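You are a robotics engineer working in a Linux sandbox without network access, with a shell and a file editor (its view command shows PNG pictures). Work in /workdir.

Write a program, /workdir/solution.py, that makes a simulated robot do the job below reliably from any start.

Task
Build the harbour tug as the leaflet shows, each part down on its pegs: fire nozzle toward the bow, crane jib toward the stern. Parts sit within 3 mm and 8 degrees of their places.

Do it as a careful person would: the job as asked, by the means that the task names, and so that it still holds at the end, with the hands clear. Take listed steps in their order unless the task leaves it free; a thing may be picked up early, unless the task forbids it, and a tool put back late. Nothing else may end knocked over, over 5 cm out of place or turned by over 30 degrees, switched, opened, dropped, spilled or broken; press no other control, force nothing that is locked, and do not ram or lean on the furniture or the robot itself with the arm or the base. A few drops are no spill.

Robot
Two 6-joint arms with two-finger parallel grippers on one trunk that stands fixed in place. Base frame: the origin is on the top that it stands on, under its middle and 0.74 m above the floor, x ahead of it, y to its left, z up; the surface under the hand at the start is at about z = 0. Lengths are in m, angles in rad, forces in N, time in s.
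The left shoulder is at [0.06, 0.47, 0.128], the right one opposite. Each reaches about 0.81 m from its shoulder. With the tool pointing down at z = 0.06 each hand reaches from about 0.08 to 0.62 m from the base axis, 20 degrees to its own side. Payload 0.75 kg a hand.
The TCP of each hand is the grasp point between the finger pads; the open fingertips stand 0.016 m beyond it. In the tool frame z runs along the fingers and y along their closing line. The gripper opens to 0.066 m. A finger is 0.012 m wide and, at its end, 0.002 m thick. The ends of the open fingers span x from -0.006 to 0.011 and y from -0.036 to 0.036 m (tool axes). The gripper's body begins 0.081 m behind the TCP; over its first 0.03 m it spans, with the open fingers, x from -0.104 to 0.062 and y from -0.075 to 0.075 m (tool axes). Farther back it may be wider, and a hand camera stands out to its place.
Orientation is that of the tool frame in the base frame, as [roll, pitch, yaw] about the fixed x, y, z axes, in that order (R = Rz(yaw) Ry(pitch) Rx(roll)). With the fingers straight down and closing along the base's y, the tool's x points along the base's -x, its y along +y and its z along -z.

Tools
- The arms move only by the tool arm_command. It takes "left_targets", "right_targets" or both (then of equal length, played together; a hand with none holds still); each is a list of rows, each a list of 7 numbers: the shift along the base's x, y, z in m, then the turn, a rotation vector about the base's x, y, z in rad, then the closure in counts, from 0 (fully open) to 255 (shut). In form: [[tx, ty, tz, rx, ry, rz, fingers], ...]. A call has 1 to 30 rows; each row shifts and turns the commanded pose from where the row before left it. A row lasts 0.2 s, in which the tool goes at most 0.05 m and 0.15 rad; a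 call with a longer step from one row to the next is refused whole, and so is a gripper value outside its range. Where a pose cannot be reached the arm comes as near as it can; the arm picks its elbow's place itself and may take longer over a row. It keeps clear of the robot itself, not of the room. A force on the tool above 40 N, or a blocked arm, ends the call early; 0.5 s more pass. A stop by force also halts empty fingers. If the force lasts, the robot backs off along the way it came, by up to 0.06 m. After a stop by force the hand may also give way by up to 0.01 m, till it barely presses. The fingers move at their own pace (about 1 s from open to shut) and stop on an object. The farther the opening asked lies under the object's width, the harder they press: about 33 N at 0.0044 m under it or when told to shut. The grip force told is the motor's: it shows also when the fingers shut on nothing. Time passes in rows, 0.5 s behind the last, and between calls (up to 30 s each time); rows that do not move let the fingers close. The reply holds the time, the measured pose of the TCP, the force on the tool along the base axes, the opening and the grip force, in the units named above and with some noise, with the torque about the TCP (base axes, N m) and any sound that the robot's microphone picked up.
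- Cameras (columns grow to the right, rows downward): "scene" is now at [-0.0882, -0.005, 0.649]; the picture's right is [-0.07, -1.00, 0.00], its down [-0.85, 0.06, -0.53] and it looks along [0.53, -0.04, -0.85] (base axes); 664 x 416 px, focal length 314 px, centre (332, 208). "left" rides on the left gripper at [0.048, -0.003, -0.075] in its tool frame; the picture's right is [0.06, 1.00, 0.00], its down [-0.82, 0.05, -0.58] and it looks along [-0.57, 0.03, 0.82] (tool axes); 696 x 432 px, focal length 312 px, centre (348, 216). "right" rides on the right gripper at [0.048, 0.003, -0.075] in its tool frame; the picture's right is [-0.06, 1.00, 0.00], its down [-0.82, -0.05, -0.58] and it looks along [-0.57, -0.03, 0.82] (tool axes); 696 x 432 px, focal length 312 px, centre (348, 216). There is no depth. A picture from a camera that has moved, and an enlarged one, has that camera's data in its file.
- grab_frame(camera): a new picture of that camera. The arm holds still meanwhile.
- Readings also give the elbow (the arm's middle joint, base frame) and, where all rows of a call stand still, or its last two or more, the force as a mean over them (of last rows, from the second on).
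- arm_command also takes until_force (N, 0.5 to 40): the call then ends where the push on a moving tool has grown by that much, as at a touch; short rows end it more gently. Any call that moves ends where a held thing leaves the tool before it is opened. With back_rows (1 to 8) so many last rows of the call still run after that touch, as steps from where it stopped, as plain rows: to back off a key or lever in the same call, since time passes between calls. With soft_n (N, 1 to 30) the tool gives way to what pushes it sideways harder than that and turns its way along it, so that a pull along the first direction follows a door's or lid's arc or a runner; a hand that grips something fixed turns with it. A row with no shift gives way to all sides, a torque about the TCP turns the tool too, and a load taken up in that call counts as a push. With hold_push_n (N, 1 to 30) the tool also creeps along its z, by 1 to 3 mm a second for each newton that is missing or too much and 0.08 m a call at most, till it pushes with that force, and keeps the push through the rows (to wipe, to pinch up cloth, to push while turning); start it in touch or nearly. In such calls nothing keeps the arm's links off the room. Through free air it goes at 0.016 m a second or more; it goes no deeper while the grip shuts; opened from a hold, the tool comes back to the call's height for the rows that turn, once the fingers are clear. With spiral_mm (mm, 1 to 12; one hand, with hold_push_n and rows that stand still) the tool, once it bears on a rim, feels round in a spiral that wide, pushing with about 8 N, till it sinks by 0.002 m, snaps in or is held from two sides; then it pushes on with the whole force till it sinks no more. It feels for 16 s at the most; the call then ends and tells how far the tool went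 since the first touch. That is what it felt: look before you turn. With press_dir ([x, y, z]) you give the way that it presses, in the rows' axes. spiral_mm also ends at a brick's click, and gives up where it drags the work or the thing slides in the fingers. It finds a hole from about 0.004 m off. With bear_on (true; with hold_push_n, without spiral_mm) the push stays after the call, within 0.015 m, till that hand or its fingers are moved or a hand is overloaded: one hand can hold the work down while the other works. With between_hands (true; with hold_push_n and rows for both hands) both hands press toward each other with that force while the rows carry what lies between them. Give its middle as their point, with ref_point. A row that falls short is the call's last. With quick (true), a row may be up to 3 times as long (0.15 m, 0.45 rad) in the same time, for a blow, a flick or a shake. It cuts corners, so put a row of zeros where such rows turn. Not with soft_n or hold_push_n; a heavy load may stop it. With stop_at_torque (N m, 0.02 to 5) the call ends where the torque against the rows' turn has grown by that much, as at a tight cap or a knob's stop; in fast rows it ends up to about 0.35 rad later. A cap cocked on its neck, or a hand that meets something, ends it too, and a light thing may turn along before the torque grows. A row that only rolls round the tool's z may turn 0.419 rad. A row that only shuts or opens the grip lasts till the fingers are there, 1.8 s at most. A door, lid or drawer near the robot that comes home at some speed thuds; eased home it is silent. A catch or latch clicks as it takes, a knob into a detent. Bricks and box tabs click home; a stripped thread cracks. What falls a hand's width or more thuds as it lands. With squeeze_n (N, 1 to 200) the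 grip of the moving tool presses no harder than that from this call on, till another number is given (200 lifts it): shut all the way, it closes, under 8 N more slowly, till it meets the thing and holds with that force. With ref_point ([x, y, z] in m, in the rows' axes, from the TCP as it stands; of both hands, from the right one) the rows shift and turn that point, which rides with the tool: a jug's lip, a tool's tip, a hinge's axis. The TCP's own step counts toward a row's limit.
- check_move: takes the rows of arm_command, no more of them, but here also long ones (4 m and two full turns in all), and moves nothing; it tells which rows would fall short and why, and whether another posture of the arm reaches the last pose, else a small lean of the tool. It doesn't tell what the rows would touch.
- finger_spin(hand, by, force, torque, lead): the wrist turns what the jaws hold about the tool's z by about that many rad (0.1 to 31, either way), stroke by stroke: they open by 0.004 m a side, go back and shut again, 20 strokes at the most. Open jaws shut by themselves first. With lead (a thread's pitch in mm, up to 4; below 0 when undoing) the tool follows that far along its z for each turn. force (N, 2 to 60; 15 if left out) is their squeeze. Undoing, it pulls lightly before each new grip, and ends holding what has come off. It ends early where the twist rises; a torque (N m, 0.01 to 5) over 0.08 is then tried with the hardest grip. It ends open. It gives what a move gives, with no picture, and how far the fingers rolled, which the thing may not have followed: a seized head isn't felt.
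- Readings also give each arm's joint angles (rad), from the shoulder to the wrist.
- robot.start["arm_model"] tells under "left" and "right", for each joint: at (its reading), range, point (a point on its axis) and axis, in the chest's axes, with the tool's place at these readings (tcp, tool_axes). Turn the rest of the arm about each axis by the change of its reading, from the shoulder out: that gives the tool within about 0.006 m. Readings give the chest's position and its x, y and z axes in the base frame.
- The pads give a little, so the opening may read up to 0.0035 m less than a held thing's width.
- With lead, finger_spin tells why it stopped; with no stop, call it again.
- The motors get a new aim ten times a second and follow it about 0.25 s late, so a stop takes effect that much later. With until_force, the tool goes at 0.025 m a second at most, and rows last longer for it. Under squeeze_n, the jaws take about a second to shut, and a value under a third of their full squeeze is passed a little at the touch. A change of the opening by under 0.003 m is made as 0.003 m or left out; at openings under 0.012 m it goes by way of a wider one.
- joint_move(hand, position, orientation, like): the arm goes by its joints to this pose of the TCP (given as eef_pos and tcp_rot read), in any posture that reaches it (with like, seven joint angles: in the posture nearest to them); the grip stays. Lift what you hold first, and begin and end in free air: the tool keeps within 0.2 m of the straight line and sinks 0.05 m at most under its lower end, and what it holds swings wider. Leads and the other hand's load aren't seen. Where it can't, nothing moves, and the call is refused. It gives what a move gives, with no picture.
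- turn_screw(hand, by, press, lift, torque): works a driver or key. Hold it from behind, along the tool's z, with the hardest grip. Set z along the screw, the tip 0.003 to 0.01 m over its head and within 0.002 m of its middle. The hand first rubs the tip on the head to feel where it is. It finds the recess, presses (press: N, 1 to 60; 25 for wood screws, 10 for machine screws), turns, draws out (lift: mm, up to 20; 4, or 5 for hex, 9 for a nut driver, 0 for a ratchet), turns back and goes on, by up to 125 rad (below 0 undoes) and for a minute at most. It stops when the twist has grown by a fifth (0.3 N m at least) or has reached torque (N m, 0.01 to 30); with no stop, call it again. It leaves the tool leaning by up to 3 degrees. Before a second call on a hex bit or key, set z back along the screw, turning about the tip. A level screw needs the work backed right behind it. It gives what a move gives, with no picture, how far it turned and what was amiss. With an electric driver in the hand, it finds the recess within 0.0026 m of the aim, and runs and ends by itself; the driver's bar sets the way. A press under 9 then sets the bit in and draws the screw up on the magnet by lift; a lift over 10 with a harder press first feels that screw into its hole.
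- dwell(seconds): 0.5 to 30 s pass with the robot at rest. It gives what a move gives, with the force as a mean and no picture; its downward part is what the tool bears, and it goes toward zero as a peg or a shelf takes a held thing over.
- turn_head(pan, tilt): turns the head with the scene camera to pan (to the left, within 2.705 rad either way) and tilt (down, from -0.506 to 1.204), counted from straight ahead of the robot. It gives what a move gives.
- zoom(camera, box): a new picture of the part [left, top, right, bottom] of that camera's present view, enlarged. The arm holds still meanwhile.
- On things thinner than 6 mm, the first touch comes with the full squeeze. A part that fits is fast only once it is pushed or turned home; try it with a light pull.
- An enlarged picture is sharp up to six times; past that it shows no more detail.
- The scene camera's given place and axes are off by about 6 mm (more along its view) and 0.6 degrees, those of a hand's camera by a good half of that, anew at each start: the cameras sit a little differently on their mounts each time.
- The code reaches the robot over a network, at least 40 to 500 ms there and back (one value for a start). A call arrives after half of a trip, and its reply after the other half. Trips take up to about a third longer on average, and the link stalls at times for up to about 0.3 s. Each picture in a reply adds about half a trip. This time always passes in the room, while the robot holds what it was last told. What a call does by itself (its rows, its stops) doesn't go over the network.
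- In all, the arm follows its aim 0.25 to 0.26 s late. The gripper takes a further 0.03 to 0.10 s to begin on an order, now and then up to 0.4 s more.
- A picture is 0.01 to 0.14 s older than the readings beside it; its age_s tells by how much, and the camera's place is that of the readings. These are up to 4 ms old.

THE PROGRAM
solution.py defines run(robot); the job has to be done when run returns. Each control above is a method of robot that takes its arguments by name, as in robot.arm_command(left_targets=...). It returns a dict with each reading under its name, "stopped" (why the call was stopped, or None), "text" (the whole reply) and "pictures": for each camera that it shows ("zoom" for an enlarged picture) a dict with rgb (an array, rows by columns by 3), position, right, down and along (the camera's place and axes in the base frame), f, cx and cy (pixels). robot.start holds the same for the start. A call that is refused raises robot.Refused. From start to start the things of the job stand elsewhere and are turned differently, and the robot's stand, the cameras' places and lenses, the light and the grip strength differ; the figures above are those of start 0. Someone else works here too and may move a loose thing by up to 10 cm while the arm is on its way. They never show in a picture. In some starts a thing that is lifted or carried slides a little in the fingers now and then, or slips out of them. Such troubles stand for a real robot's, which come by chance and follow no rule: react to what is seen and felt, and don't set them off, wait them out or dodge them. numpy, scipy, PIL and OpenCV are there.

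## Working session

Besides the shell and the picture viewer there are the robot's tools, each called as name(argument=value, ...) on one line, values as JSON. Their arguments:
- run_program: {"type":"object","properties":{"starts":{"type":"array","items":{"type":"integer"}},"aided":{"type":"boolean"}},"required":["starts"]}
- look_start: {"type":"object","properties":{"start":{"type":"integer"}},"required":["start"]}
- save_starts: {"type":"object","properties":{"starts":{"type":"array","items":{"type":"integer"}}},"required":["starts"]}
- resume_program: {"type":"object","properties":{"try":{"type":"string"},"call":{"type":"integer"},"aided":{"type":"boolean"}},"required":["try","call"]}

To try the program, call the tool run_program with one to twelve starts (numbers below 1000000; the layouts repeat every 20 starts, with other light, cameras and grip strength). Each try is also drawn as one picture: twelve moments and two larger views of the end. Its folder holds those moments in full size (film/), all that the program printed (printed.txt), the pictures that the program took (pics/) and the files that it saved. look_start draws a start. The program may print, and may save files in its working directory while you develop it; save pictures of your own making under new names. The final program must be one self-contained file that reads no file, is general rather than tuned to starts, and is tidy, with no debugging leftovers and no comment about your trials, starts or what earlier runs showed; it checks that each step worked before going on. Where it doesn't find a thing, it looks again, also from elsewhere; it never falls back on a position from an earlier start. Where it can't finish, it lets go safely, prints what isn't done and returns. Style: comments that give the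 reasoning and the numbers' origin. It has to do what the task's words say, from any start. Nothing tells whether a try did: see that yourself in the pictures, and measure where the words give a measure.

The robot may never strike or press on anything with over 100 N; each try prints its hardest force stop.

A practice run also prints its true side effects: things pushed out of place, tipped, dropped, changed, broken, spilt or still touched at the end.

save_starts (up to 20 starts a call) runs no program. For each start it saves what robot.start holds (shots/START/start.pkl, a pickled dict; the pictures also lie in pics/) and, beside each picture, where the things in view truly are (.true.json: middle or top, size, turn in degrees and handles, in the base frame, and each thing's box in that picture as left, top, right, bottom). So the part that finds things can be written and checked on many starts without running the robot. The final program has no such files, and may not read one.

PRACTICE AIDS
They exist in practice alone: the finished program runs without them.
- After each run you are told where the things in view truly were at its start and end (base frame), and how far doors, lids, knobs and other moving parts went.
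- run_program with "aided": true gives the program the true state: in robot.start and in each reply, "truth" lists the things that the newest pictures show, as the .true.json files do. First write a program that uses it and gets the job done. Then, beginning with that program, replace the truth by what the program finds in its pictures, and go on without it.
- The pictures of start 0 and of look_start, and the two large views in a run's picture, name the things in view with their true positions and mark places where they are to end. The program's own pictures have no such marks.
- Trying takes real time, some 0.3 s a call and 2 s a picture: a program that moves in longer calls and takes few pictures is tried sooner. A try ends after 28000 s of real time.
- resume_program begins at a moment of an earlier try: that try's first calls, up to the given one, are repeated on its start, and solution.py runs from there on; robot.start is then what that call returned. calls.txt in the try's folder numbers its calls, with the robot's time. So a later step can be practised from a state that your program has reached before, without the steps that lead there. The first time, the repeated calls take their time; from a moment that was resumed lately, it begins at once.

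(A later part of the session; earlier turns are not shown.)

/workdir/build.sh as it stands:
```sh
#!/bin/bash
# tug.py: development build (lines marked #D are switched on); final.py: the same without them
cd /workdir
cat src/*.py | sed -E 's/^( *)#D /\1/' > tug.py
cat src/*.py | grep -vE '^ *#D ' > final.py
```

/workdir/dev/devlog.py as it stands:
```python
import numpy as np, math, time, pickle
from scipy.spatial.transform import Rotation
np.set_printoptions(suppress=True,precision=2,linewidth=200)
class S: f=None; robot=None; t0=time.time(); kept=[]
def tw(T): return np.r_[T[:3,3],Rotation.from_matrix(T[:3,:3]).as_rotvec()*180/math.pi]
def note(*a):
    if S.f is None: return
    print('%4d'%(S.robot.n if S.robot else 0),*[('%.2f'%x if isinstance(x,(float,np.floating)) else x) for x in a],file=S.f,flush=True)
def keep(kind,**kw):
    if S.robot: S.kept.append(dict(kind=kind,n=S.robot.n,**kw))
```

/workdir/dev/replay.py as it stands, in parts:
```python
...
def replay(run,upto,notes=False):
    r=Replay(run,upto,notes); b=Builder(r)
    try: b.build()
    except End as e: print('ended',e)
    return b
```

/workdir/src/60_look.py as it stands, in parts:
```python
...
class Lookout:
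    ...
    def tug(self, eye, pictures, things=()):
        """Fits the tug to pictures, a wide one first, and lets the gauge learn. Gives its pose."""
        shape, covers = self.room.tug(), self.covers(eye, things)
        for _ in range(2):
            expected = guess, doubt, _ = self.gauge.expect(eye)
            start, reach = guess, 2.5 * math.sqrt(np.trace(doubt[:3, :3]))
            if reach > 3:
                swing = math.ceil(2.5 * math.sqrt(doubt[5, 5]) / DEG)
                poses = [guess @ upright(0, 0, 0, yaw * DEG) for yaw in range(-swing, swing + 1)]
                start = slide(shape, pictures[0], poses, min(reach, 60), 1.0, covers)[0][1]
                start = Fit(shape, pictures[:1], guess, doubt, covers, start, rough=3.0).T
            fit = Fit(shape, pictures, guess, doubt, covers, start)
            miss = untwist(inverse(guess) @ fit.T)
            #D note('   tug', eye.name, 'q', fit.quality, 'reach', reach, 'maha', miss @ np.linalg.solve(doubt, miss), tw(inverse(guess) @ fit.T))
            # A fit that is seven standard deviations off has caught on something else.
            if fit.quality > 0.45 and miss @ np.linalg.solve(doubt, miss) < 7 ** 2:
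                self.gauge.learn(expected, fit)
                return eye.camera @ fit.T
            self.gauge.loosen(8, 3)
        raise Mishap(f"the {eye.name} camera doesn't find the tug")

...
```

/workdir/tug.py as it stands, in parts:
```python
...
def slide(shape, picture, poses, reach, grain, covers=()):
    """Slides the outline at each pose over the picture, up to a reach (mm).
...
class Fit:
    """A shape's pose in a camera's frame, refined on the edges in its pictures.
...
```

View /tmp/a.png

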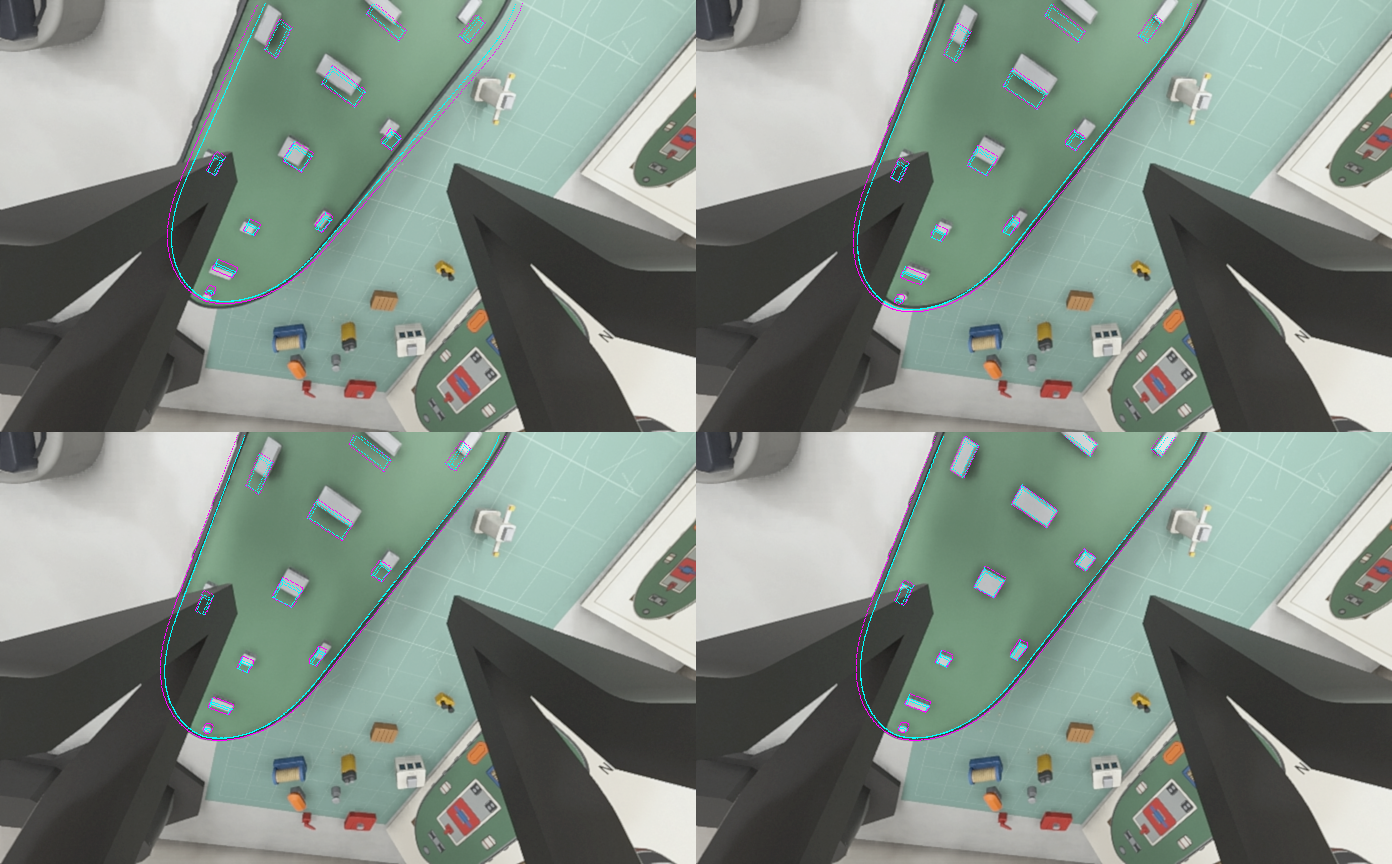

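```bash
cd /workdir && python3 - <<'E'
p='/workdir/src/60_look.py'; s=open(p).read()
s=s.replace('''                start = slide(shape, pictures[0], poses, min(reach, 60), 1.0, covers)[0][1]
                start = Fit(shape, pictures[:1], guess, doubt, covers, start, rough=3.0).T
''','''                starts = [T for _, T, _ in slide(shape, pictures[0], poses, min(reach, 60), 1.0, covers)[:3]]
                # From one start, a fit may catch the rail but the wrong sides of the pegs.
                start = max((Fit(shape, pictures[:1], guess, doubt, covers, T, rough)
                             for T in [guess, *starts] for rough in (2, 6)), key=lambda fit: fit.quality).T
''').replace("fit.quality > 0.45 and miss","fit.quality > 0.55 and miss")
open(p,'w').write(s)
E
./build.sh; cat > /tmp/t.py <<'E'
from replay import *
replay('015',80,True)
E
time ./py /tmp/t.py | grep -v route
```

```text
  11 scan hull 0.63 [ 200.  -60.   66.   -0.   -0. -104.]
  12    tug scene q 0.75 reach 46.03 maha 0.49 [-5.12  2.58  0.4   0.25  0.16  1.1 ]
  19    tug left q 0.72 reach 74.74 maha 4.94 [-4.7  -5.5   4.98 -1.76 -1.71  1.42]
  23    tug left q 0.76 reach 10.33 maha 5.43 [ 1.72  2.08  1.46 -0.7  -0.39 -0.23]
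  29    tug left q 0.70 reach 3.29 maha 4.70 [ 0.51  1.17  0.99  0.26 -0.21 -0.  ]
  34    tug left q 0.74 reach 2.58 maha 5.12 [ 0.14 -0.01  0.23 -0.2   0.07 -0.1 ]
  39    tug left q 0.75 reach 2.90 maha 13.38 [ 0.35 -0.12  0.62  0.15 -0.34 -0.03]
  39 calibrated left 5 70 [-0.59  0.66 -0.38  2.58  0.16  1.28] [-1.28  0.19 -0.26] [-0.02  0.16  0.02] [ 1.18 -3.65  3.52 -0.31 -0.06  0.21]
  50    tug right q 0.78 reach 68.26 maha 2.41 [-4.19 -6.55 -1.33  0.3   1.24 -0.6 ]
ended call 54: arm_command instead of grab_frame
real	0m6.018s
user	0m5.780s
sys	0m0.319s
```

run_program(starts=[20])

```text
start 20: the program ran to its end; ended at 1192 s after 724 calls; force stops 0; side effects: none; picture: runs/016_start20/film.png
truly, at the start (base frame, m): tug hull middle [0.201, -0.052, 0.037], turned -103.0 degrees; deckhouse middle [0.417, 0.39, 0.017], turned -70.0 degrees; towing winch middle [0.273, -0.347, 0.015], turned 118.0 degrees; towing post middle [0.199, 0.285, 0.014], turned -139.0 degrees; deck hatch middle [0.373, -0.239, 0.006], turned 98.0 degrees; anchor windlass middle [0.227, 0.231, 0.012], turned -41.0 degrees; capstan middle [0.358, -0.392, 0.011], turned -45.0 degrees; bollard middle [0.22, 0.411, 0.01], turned -146.0 degrees; bollard middle [0.423, -0.163, 0.01], turned 164.0 degrees; life raft middle [0.105, -0.34, 0.011], turned -79.0 degrees; life raft middle [0.398, 0.215, 0.011], turned 126.0 degrees; lifeboat middle [0.303, -0.417, 0.012], turned 125.0 degrees; crane post middle [0.047, 0.095, 0.022], turned 138.0 degrees; crane jib middle [0.295, 0.425, 0.012], turned 39.0 degrees; smoke stack middle [0.28, 0.185, 0.02], turned 48.0 degrees; smoke stack middle [0.349, -0.311, 0.02], turned -131.0 degrees
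truly, at the end (base frame, m): tug hull middle [0.202, -0.053, 0.037], turned -103.0 degrees; deckhouse middle [0.417, 0.39, 0.017], turned -70.0 degrees; towing winch middle [0.218, 0.015, 0.081], turned 77.0 degrees; towing post middle [0.228, 0.059, 0.08], turned -103.0 degrees; deck hatch middle [0.237, 0.101, 0.072], turned 77.0 degrees; anchor windlass middle [0.172, -0.179, 0.078], turned 77.0 degrees; capstan middle [0.163, -0.217, 0.077], turned 135.0 degrees; bollard middle [0.277, 0.074, 0.076], turned -103.0 degrees; bollard middle [0.19, 0.094, 0.076], turned 77.0 degrees; life raft middle [0.105, -0.34, 0.011], turned -79.0 degrees; life raft middle [0.242, -0.093, 0.077], turned 77.0 degrees; lifeboat middle [0.171, 0.026, 0.078], turned 77.0 degrees; crane post middle [0.262, -0.005, 0.088], turned -103.0 degrees; crane jib middle [0.295, 0.425, 0.012], turned 39.0 degrees; smoke stack middle [0.28, 0.185, 0.02], turned 48.0 degrees; smoke stack middle [0.349, -0.311, 0.02], turned -131.0 degrees
Trying again: the right hand doesn't get to its place.
Trying again: the right hand doesn't get to its place.
Trying again: no hand can take the life raft.
Trying again: no hand can take the life raft.
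Trying again: no hand can take the life raft.
Trying again: no hand can take the life raft.
Trying again: no hand can take the life raft.
Trying again: no hand can take the life raft.
Trying again: no hand can take the life raft.
Trying again: no hand can take the life raft.
Trying again: no hand can take the life raft.
Trying again: no hand can take the life raft.
Not built in: life raft, deckhouse, crane jib, wheelhouse, fire nozzle, smoke stack, smoke stack, roof, mast, radar.
calls 724 real 1226
```

```bash
cd /workdir; grep -v "route" runs/016_start20/notes.txt | cut -c1-260 | sed -n 14,215p
```

```text
  70 calibrated right 5 55 [-0.48  0.1  -0.64  0.27  1.89 -0.79] [-0.52 -0.53  1.15] [ 0.12  0.02 -0.01] [ 0.24 -4.25 -1.19  0.36  0.13 -0.45]
  77 scan hull 0.64 [ 200.  -50.   66.   -0.   -0. -104.]
  78    tug scene q 0.75 reach 28.91 maha 0.12 [ 2.    0.13  0.04 -0.    0.02  0.44]
  82 cards [(np.float32(0.91), array([ 492., -285.])), (np.float32(0.86), array([492., 210.])), (np.float32(0.62), array([496., 750.])), (np.float32(0.83), array([492., 210.])), (np.float32(0.82), array([ 492., -280.]))] wall -634.00 1.00
  97 survey scene 1294 [('life raft', array([ 100., -340.])), ('crane post', array([46., 96.])), ('lifeboat', array([ 297., -418.])), ('towing winch', array([ 268., -348.])), ('fire nozzle', array([ 330., -483.])), ('capstan', array([ 353., -394.])), ('smoke s
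  97 missing []
  98    no way left True [ 224.7   412.73   76.93   52.79 -172.06   -0.01]
  99    no way left True [ 218.08  408.25   76.93 -172.08  -52.8     0.03]
 102 PICK bollard left cost 0.38 width 22 lean 0.00 at [221.36 410.49  -0.07   0.     0.02  34.11] q [-0.34 -0.14  2.5  -0.04  0.77  0.59]
 104     other towing post q 0.00 [0. 0. 0. 0. 0. 0.] z -0.00
 104    part bollard q 0.74 [-1.34 -0.8   1.01 -0.43 -0.35 -0.67] z 0.94
 104     other crane jib q 0.64 [ 0.79  0.61  0.15 -0.05  0.08  0.1 ] z 0.29
 106    descend miss [-0.   -0.97  0.14] [-0.19 -0.12  0.04]
 107    grip gap 21.30 of 22 [-0.6  -0.66 -1.05 -0.19 -0.12  0.04]
 110    load q 0.68 [-1.22  0.04  0.51  0.5  -0.13  0.04]
 117    load q 0.69 [-0.19  0.    0.4  -0.08  0.5   0.02]
 117    tug left q 0.74 reach 4.15 maha 4.03 [ 0.22  0.42 -0.72 -0.05  0.05 -0.05]
 117    aim moved [-0.12 -0.2   0.08  0.05 -0.45  0.03] q [-1.05  0.58  1.32 -0.04  1.25 -0.86]
 118    descend miss [-0.25 -0.2  -0.04] [0.15 0.16 0.11]
 119    pushed 2 [ 0.1   0.3  -0.05  0.1  -0.1  -0.15]
 121    load q 0.68 [ 0.06 -0.01 -0.21  0.24 -0.02  0.09]
 121    seen [ 0.2  -0.04  0.03  0.15 -0.34 -0.23]
 127    tug left q 0.76 reach 2.86 maha 2.21 [-0.16  0.12  0.21 -0.16 -0.06  0.08]
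 127 CHECK bollard q 0.75 [ 0.09  0.05  0.18 -0.17 -0.13 -0.08]
 135 PICK bollard right cost 0.56 width 13 lean 15.00 at [ 419.63 -164.8    -0.      0.02    0.17  162.89] q [ 0.63  0.83  1.16  0.21  1.3  -2.28]
 137     other deck hatch q 0.76 [ 0.39 -1.14  0.06  0.16 -0.01  0.12] z 0.54
 137    part bollard q 0.78 [-0.9  -0.97  1.57 -0.25 -0.01  0.5 ] z 1.57
 139    descend miss [ 0.59 -1.87 -0.51] [ 0.01 -0.06  0.11]
 141    descend miss [-0.79  0.32 -1.63] [-0.17  0.11  0.11]
 142    grip gap 12.30 of 13 [-1.42  0.22  2.04 -0.23 -0.18 -0.17]
 145    load q 0.76 [ 0.28 -0.06  0.7   0.26  0.52  0.05]
 152    load q 0.75 [-0.03 -0.01  0.13  0.13  0.01  0.03]
 152    tug right q 0.77 reach 3.29 maha 5.46 [-0.07 -0.35 -0.19  0.14 -0.17  0.04]
 152    aim moved [ 0.05  0.53  0.32 -0.07  0.1  -0.09] q [ 1.35  0.86  0.89 -0.    1.1   0.02]
 153    descend miss [ 1.66 -0.41  2.67] [ 0.05 -0.06  0.23]
 155    descend miss [-1.91 -0.57 -2.51] [ 0.05  0.35 -0.15]
 157    descend miss [ 0.07 -0.76 -1.84] [-0.05 -0.06 -0.1 ]
 158    pushed 2 [ 0.85 -0.86 -0.08  0.02 -0.29  0.04]
 160    load q 0.77 [-0.06 -0.01  0.04  0.   -0.1  -0.06]
 160    seen [ 0.29  0.15  0.09  0.01 -0.3   0.13]
 166    tug right q 0.72 reach 2.73 maha 0.91 [0.1  0.11 0.14 0.02 0.05 0.13]
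 166 CHECK bollard q 0.77 [ 0.16 -0.27  0.13  0.16 -0.19  0.09]
 169 PICK deck hatch right cost 1.13 width 32 lean 15.00 at [ 370.14 -240.43    0.54   -0.1     0.07   98.17] q [ 0.52  0.44  1.82  0.33  0.79 -1.41]
 171     other smoke stack q 0.00 [0. 0. 0. 0. 0. 0.] z -0.19
 171    part deck hatch q 0.83 [ 0.29 -1.28  1.43 -0.07 -0.54 -0.39] z 1.97
 171     other wheelhouse q 0.78 [-0.04 -3.34  0.04  0.05  0.08 -0.02] z 0.75
 173    descend miss [ 0.48 -1.92  0.98] [-0.04  0.11 -0.06]
 175    descend miss [-1.1   1.44 -0.11] [-0.08 -0.31 -0.23]
 177    descend miss [ 0.38 -1.64  1.69] [-0.13  0.17  0.05]
 178    grip gap 31.50 of 32 [ 0.25  0.12 -2.03 -0.01 -0.13  0.05]
 181    load q 0.82 [-0.42 -0.07  1.18  0.13  0.27  0.03]
 188    load q 0.81 [ 0.03  0.    0.09  0.02 -0.05 -0.  ]
 188    tug right q 0.74 reach 2.68 maha 1.86 [ 0.08 -0.09 -0.08 -0.12  0.05 -0.15]
 188    aim moved [ 0.07 -0.44 -0.16 -0.06  0.02  0.18] q [ 1.27  0.93  0.74  0.02  1.18 -0.06]
 189    descend miss [-0.63 -0.53 -3.01] [0.24 0.06 0.1 ]
 190    pushed 2 [ 0.25 -0.56 -0.32 -0.07  0.05 -0.01]
 192    load q 0.82 [-0.   -0.    0.02  0.02 -0.06 -0.01]
 192    seen [-0.3   0.2  -0.34  0.02  0.07  0.04]
 198    tug right q 0.77 reach 2.65 maha 0.82 [ 0.02 -0.09  0.01 -0.09  0.04  0.01]
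 198 CHECK deck hatch q 0.83 [ 0.32 -0.35 -0.14  0.09  0.14 -0.06]
 205 PICK towing post left cost 0.15 width 15 lean 0.00 at [198.67 284.44  -0.     0.03  -0.13  40.97] q [-0.91  0.06  2.3  -0.04  0.77 -0.1 ]
 207    part towing post q 0.65 [-0.2   0.65  0.7  -0.28 -0.39 -0.22] z 0.70
 207     other anchor windlass q 0.67 [-1.06  0.4  -0.39  0.45 -0.39 -0.49] z -0.51
 207     other smoke stack q 0.74 [-0.82 -2.39 -1.62  0.53  0.24  0.25] z -1.68
 207     other radar q 0.00 [0. 0. 0. 0. 0. 0.] z 0.03
 209    descend miss [ 0.91 -0.8   0.05] [-0.08 -0.13 -0.12]
 210    grip gap 14.30 of 15 [-1.   -0.07 -0.55 -0.07 -0.    0.17]
 213    load q 0.70 [-0.74  0.01  0.65  0.3   0.1  -0.34]
 220    load q 0.71 [-0.07  0.02  0.04 -0.   -0.03 -0.03]
 220    tug left q 0.70 reach 3.06 maha 1.61 [-0.19 -0.22 -0.11 -0.11  0.07 -0.14]
 220    aim moved [-0.07  0.08 -0.04 -0.05  0.1   0.17] q [-1.16  0.55  1.36 -0.04  1.23 -0.97]
 221    descend miss [ 0.44 -0.2   0.1 ] [-0.12  0.01 -0.21]
 222    pushed 2 [ 0.35  0.18 -0.45 -0.04 -0.01 -0.  ]
 224    load q 0.68 [-0.01 -0.02  0.02  0.04  0.02  0.11]
 224    seen [ 0.3  -0.02 -0.57 -0.11 -0.01 -0.12]
 230    tug left q 0.70 reach 2.74 maha 1.37 [-0.12  0.02  0.43  0.02 -0.08  0.01]
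 230 CHECK towing post q 0.63 [-0.14  0.15 -0.2  -0.16 -0.05  0.  ]
 237 PICK towing winch right cost 0.32 width 28 lean 0.00 at [ 268.03 -348.03    0.14   -0.14   -0.02  117.64] q [ 0.54  0.1   2.26 -0.    0.75  0.06]
 239     other lifeboat q 0.73 [-1.27 -3.28  0.67 -2.15  0.49 -0.13] z 0.93
 239    part towing winch q 0.73 [ 0.51  2.59  1.47 -0.05  0.07 -0.05] z 1.61
 239     other capstan q 0.00 [0. 0. 0. 0. 0. 0.] z -0.03
 239     other smoke stack q 0.78 [ 2.39 -1.28  1.29 -0.02 -0.08 -0.85] z 1.10
 241    descend miss [ 2.04 -0.31  1.18] [-0.11 -0.35  0.41]
 243    descend miss [0.04 0.62 1.09] [-0.24 -0.12 -0.11]
 244    grip gap 27.30 of 28 [-0.41  0.47 -1.68 -0.23 -0.24  0.41]
 247    load q 0.71 [-0.69 -0.07  0.87  0.1   0.19  0.11]
 254    load q 0.73 [-0.1  -0.    0.05 -0.02  0.02  0.01]
 254    tug right q 0.75 reach 2.93 maha 3.35 [ 0.25 -1.01 -0.32  0.06  0.03  0.01]
 254    aim moved [-0.87  0.36  0.19  0.04  0.03 -0.01] q [ 1.27  0.78  0.99 -0.    1.35 -1.63]
 255    descend miss [ 0.78 -1.17 -1.99] [ 0.08 -0.01  0.07]
 257    descend miss [-0.91  0.9   1.12] [ 0.08 -0.19 -0.1 ]
 259    descend miss [-1.31  0.03 -1.27] [-0.03 -0.18  0.13]
 261    descend miss [-0.33 -1.19 -0.75] [-0.38 -0.08  0.01]
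 262 MISHAP the right hand doesn't get to its place
 267 SET DOWN towing winch [  90. -240.    0.    0.    0.  -60.]
 269    load q 0.74 [-0.02  0.01 -0.03  0.06 -0.05 -0.02]
 271    down at [  89.7  -238.64   -0.06    0.27    0.32  -59.82]
 279 PICK towing winch right cost 0.60 width 28 lean 15.00 at [  89.7  -238.64    0.      0.      0.    -59.82] q [ 1.65  0.    2.4  -0.39  0.64  1.42]
 281     other life raft q 0.73 [ 0.27 -0.48  1.05 -0.23  0.21 -0.02] z 1.27
 281    part towing winch q 0.75 [ 1.43 -1.39  0.65 -0.04 -0.19 -0.03] z 0.65
 283    descend miss [-1.8  -0.48  0.85] [-0.03 -0.12 -0.04]
 285    descend miss [0.84 1.55 1.72] [-0.15  0.02  0.17]
 286    grip gap 27.30 of 28 [-1.77  0.62 -1.83 -0.14  0.02  0.01]
 289    load q 0.74 [-0.81 -0.06  0.81  0.07 -0.15 -0.03]
 296    load q 0.76 [-0.06 -0.    0.06  0.01  0.03  0.05]
 296    tug right q 0.75 reach 2.92 maha 1.71 [ 0.59  0.49  0.02 -0.   -0.11  0.01]
 296    aim moved [-0.18 -0.5   0.1   0.07 -0.04 -0.08] q [ 1.37  0.78  1.01 -0.27  1.34  1.67]
 297    descend miss [ 0.42 -0.14 -1.75] [ 0.02  0.   -0.16]
 298    pushed 2 [ 0.1   0.53 -0.18  0.09  0.38 -0.09]
 300    load q 0.75 [-0.03  0.01  0.02  0.08  0.07 -0.02]
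 300    seen [ 0.16  0.36  0.04 -0.03  0.35 -0.05]
 306    tug right q 0.73 reach 2.66 maha 0.52 [ 0.27  0.3  -0.04  0.04 -0.01  0.04]
 306 CHECK towing winch q 0.72 [ 0.3   0.12  0.06 -0.09 -0.1  -0.01]
 310 PICK capstan right cost 0.15 width 15 lean 0.00 at [ 353.17 -393.81   -0.03   -0.04   -0.02  108.53] q [ 0.27  0.27  2.05 -0.01  0.8  -1.61]
 312     other lifeboat q 0.79 [ 0.09  0.84  0.71  1.15 -0.39  0.3 ] z 1.60
 312     other fire nozzle q 0.00 [0. 0. 0. 0. 0. 0.] z -0.13
 312    part capstan q 0.71 [-0.68 -1.95  2.5  -0.12 -0.14 -1.17] z 2.48
 312     other smoke stack q 0.80 [-0.78  0.33  0.09  0.19 -0.17  0.41] z 1.19
 312     other roof q 0.00 [0. 0. 0. 0. 0. 0.] z 0.13
 312     other wheelhouse q 0.73 [-0.91  1.23  0.61 -0.07 -0.34  0.05] z 1.37
 314    descend miss [ 0.99 -1.39  0.65] [ 0.08 -0.25 -0.25]
 315    grip gap 13.90 of 15 [ 3.12 -0.17 -0.84  0.02  0.16 -0.24]
 318    load q 0.76 [ 0.6  -0.07  0.74  0.1  -0.28  0.03]
 326    load q 0.74 [-0.04 -0.02  0.1   0.04  0.07  0.02]
 326    tug right q 0.79 reach 3.02 maha 9.45 [-0.56  0.45  0.8   0.23 -0.03 -0.17]
 326    aim moved [ 0.33 -0.19 -0.64 -0.19 -0.18  0.15] q [ 1.2   0.03  2.06 -0.01  1.02  2.49]
 327    descend miss [ 1.09 -0.62 -0.82] [-0.12 -0.09  0.14]
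 329    descend miss [-1.9  -0.41 -0.2 ] [ 0.11 -0.03  0.02]
 331    descend miss [-0.29  0.18 -0.61] [-0.   -0.08 -0.32]
 332    pushed 2 [-0.92  0.39  0.23  0.01  0.32  0.13]
 334    load q 0.71 [ 0.03  0.   -0.08  0.03 -0.27  0.  ]
 334    seen [-0.32  0.09  0.52  0.02  0.02  0.14]
 340    tug right q 0.81 reach 2.81 maha 2.61 [-0.04  0.43  0.25  0.05 -0.09  0.  ]
 340 CHECK capstan q 0.76 [-0.12 -0.35  1.18  0.09 -0.09  0.16]
 347 PICK anchor windlass left cost 4.36 width 18 lean 0.00 at [226.93 229.24  -0.51   0.6    0.43 137.65] q [-0.94  0.23  2.09 -0.06  0.81  1.33]
 349    part anchor windlass q 0.69 [ 0.53 -0.07  0.68 -0.37 -0.18  0.4 ] z 0.18
 349     other smoke stack q 0.75 [-0.17  1.68  0.8  -0.29 -0.16 -0.08] z -0.87
 349     other radar q 0.00 [0. 0. 0. 0. 0. 0.] z 0.03
 351    descend miss [-0.28 -1.29  2.02] [-0.25 -0.13 -0.05]
 352    grip gap 17.40 of 18 [-1.25  0.7  -2.53 -0.37 -0.13 -0.05]
 355    load q 0.71 [-1.85  0.07  0.51  0.67  0.26  0.07]
 359 SET DOWN anchor windlass [ 90.  60.   0.  -0.  -0. -90.]
 361    load q 0.69 [-0.04 -0.01  0.04 -0.06 -0.05 -0.07]
 363    down at [ 90.26  59.1    0.6   -0.01  -0.33 -90.27]
 374 PICK anchor windlass right cost 0.26 width 18 lean 0.00 at [ 90.26  59.1    0.    -0.    -0.   -90.27] q [ 1.52  0.93  0.96 -0.01  1.23  1.52]
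 376     other crane post q 0.76 [-0.76  0.29 -0.64 -0.03 -0.11  0.16] z -0.52
 376    part anchor windlass q 0.73 [-0.12  1.14 -0.72  0.07 -0.11  0.25] z -0.72
 378    descend miss [-0.19 -1.33 -2.56] [ 0.13 -0.2   0.18]
 379    grip gap 17.40 of 18 [ 0.29 -1.52  1.86  0.13 -0.2   0.18]
 382    load q 0.74 [-0.35 -0.09  0.34 -0.11  0.22  0.19]
 389    load q 0.75 [-0.03 -0.01  0.05  0.09 -0.03  0.01]
 389    tug right q 0.65 reach 2.83 maha 6.37 [ 0.21  0.04  0.05  0.23 -0.06  0.27]
 389    aim moved [-0.53 -0.15 -0.23 -0.04 -0.17 -0.29] q [ 1.22  0.16  1.92 -0.01  1.03  1.46]
 390    descend miss [ 0.62  0.32 -0.97] [0.03 0.04 0.25]
 391    pushed 2 [-0.11  0.07 -0.24  0.25  0.09  0.14]
 393    load q 0.76 [-0.01 -0.    0.02 -0.01  0.08  0.  ]
 393    seen [-0.14  0.07  0.08  0.1   0.1   0.08]
 399    tug right q 0.70 reach 2.77 maha 3.76 [0.24 0.14 0.43 0.15 0.12 0.05]
 399 CHECK anchor windlass q 0.74 [ 0.03 -0.29  0.26 -0.15 -0.17  0.17]
 406 PICK crane post left cost 1.15 width 20 lean 15.00 at [ 46.23  95.54  -0.52   0.1   -0.15 137.25] q [-1.47  0.36  1.94 -0.35  0.68 -2.12]
 408    part crane post q 0.72 [-0.75 -0.81  2.09 -0.32 -0.12 -0.36] z 1.57
 410    descend miss [ 0.81 -0.55  0.42] [-0.11  0.15  0.13]
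 411    grip gap 19.40 of 20 [ 0.54 -1.17 -1.12 -0.02  0.15  0.24]
 414    load q 0.72 [ 0.63  0.04  0.82 -0.13 -0.27 -0.14]
 422    load q 0.77 [-0.02  0.02  0.06 -0.02  0.05 -0.  ]
 422    tug left q 0.67 reach 2.99 maha 8.74 [-0.68 -0.75 -0.92 -0.07  0.16 -0.13]
 422    aim moved [-0.89 -0.52  0.33  0.11 -0.07  0.11] q [-1.25  0.68  1.17  0.2   1.16  2.01]
 423    descend miss [-0.6  -0.43  0.18] [-0.13  0.19 -0.09]
 424    pushed 2 [-1.26  0.75  0.5  -0.4   0.27 -0.19]
 426    load q 0.75 [ 0.01 -0.   -0.03  0.05 -0.04 -0.08]
 426    seen [-0.63 -0.23  0.69 -0.31  0.28 -0.06]
 432    tug left q 0.68 reach 2.71 maha 3.21 [-0.56 -0.03 -0.22 -0.14  0.1  -0.01]
 432 CHECK crane post q 0.75 [ 0.21  0.42  0.63  0.06 -0.07 -0.17]
 440 PICK lifeboat right cost 3.25 width 19 lean 30.00 at [ 300.09 -417.75    1.6    -0.84   -1.11  124.83] q [-0.11  0.32  2.09  0.43  1.1  -2.55]
 442    part lifeboat q 0.72 [ 0.41  0.06 -0.07  0.17 -0.15  0.12] z 1.53
 442     other fire nozzle q 0.00 [0. 0. 0. 0. 0. 0.] z -0.13
 442     other smoke stack q 0.80 [ 1.16  1.16  0.39 -0.12 -0.12  0.53] z 1.59
 444    descend miss [ 1.21 -3.24 -0.17] [-0.13 -0.33  0.13]
 446    descend miss [-0.49  1.86  0.51] [-0.15 -0.21  0.23]
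 448    descend miss [-0.07  0.27 -1.49] [-0.1  -0.22 -0.12]
 449    grip gap 17.80 of 19 [-0.05 -0.06  0.71 -0.16 -0.21 -0.01]
 452    load q 0.67 [ 0.57  0.12  0.59 -0.84  0.28  0.62]
 459    load q 0.64 [ 0.04 -0.31  0.06  0.89 -0.01 -1.32]
 459    tug right q 0.70 reach 2.85 maha 4.32 [-0.54  0.87 -0.31  0.07 -0.06 -0.15]
 459    aim moved [-0.43 -0.85  0.65 -0.76  0.06  1.42] q [ 1.38  0.47  1.59 -0.06  0.53  0.08]
 460    descend miss [-1.5   0.73 -1.26] [ 0.03 -0.11 -0.03]
 462    descend miss [ 1.37 -1.6  -1.26] [0.26 0.07 0.27]
 464    descend miss [-1.63 -1.78  1.34] [ 0.03 -0.11  0.06]
 466    descend miss [ 0.54  2.4  -0.63] [ 0.    0.24 -0.33]
 467 MISHAP the right hand doesn't get to its place
 471 SET DOWN lifeboat [420.   0.   0.   0.   0.  90.]
 473    load q 0.67 [-0.02 -0.04  0.09  0.2  -0.   -0.05]
 475    down at [420.55   1.39   1.04   0.13  -0.24  89.94]
 486 PICK lifeboat left cost 2.96 width 19 lean 30.00 at [420.55   1.39   0.     0.     0.    89.94] q [-0.76  0.88  1.12 -0.55  0.81 -2.08]
 488     other mast q 0.65 [-0.86  0.39 -1.54  0.34  0.24  0.11] z -1.35
 488    part lifeboat q 0.82 [-0.93  3.76 -1.85  0.07 -0.42 -0.73] z -1.85
 490    descend miss [ 0.11  0.62 -1.27] [ 0.05 -0.19  0.1 ]
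 491    grip gap 17.80 of 19 [-0.1  -0.18 -0.06 -0.01 -0.02  0.21]
 494    load q 0.81 [-0.06  0.    0.9   0.32  0.31 -0.1 ]
 501    load q 0.82 [ 0.09  0.04 -0.09 -0.13  0.23 -0.03]
 501    tug left q 0.68 reach 2.97 maha 7.71 [ 0.87 -1.15 -0.25 -0.27  0.03 -0.15]
 501    aim moved [ 0.42  0.4   0.32 -0.12 -0.25  0.06] q [-1.17  0.35  1.76 -0.54  0.66 -2.2 ]
```

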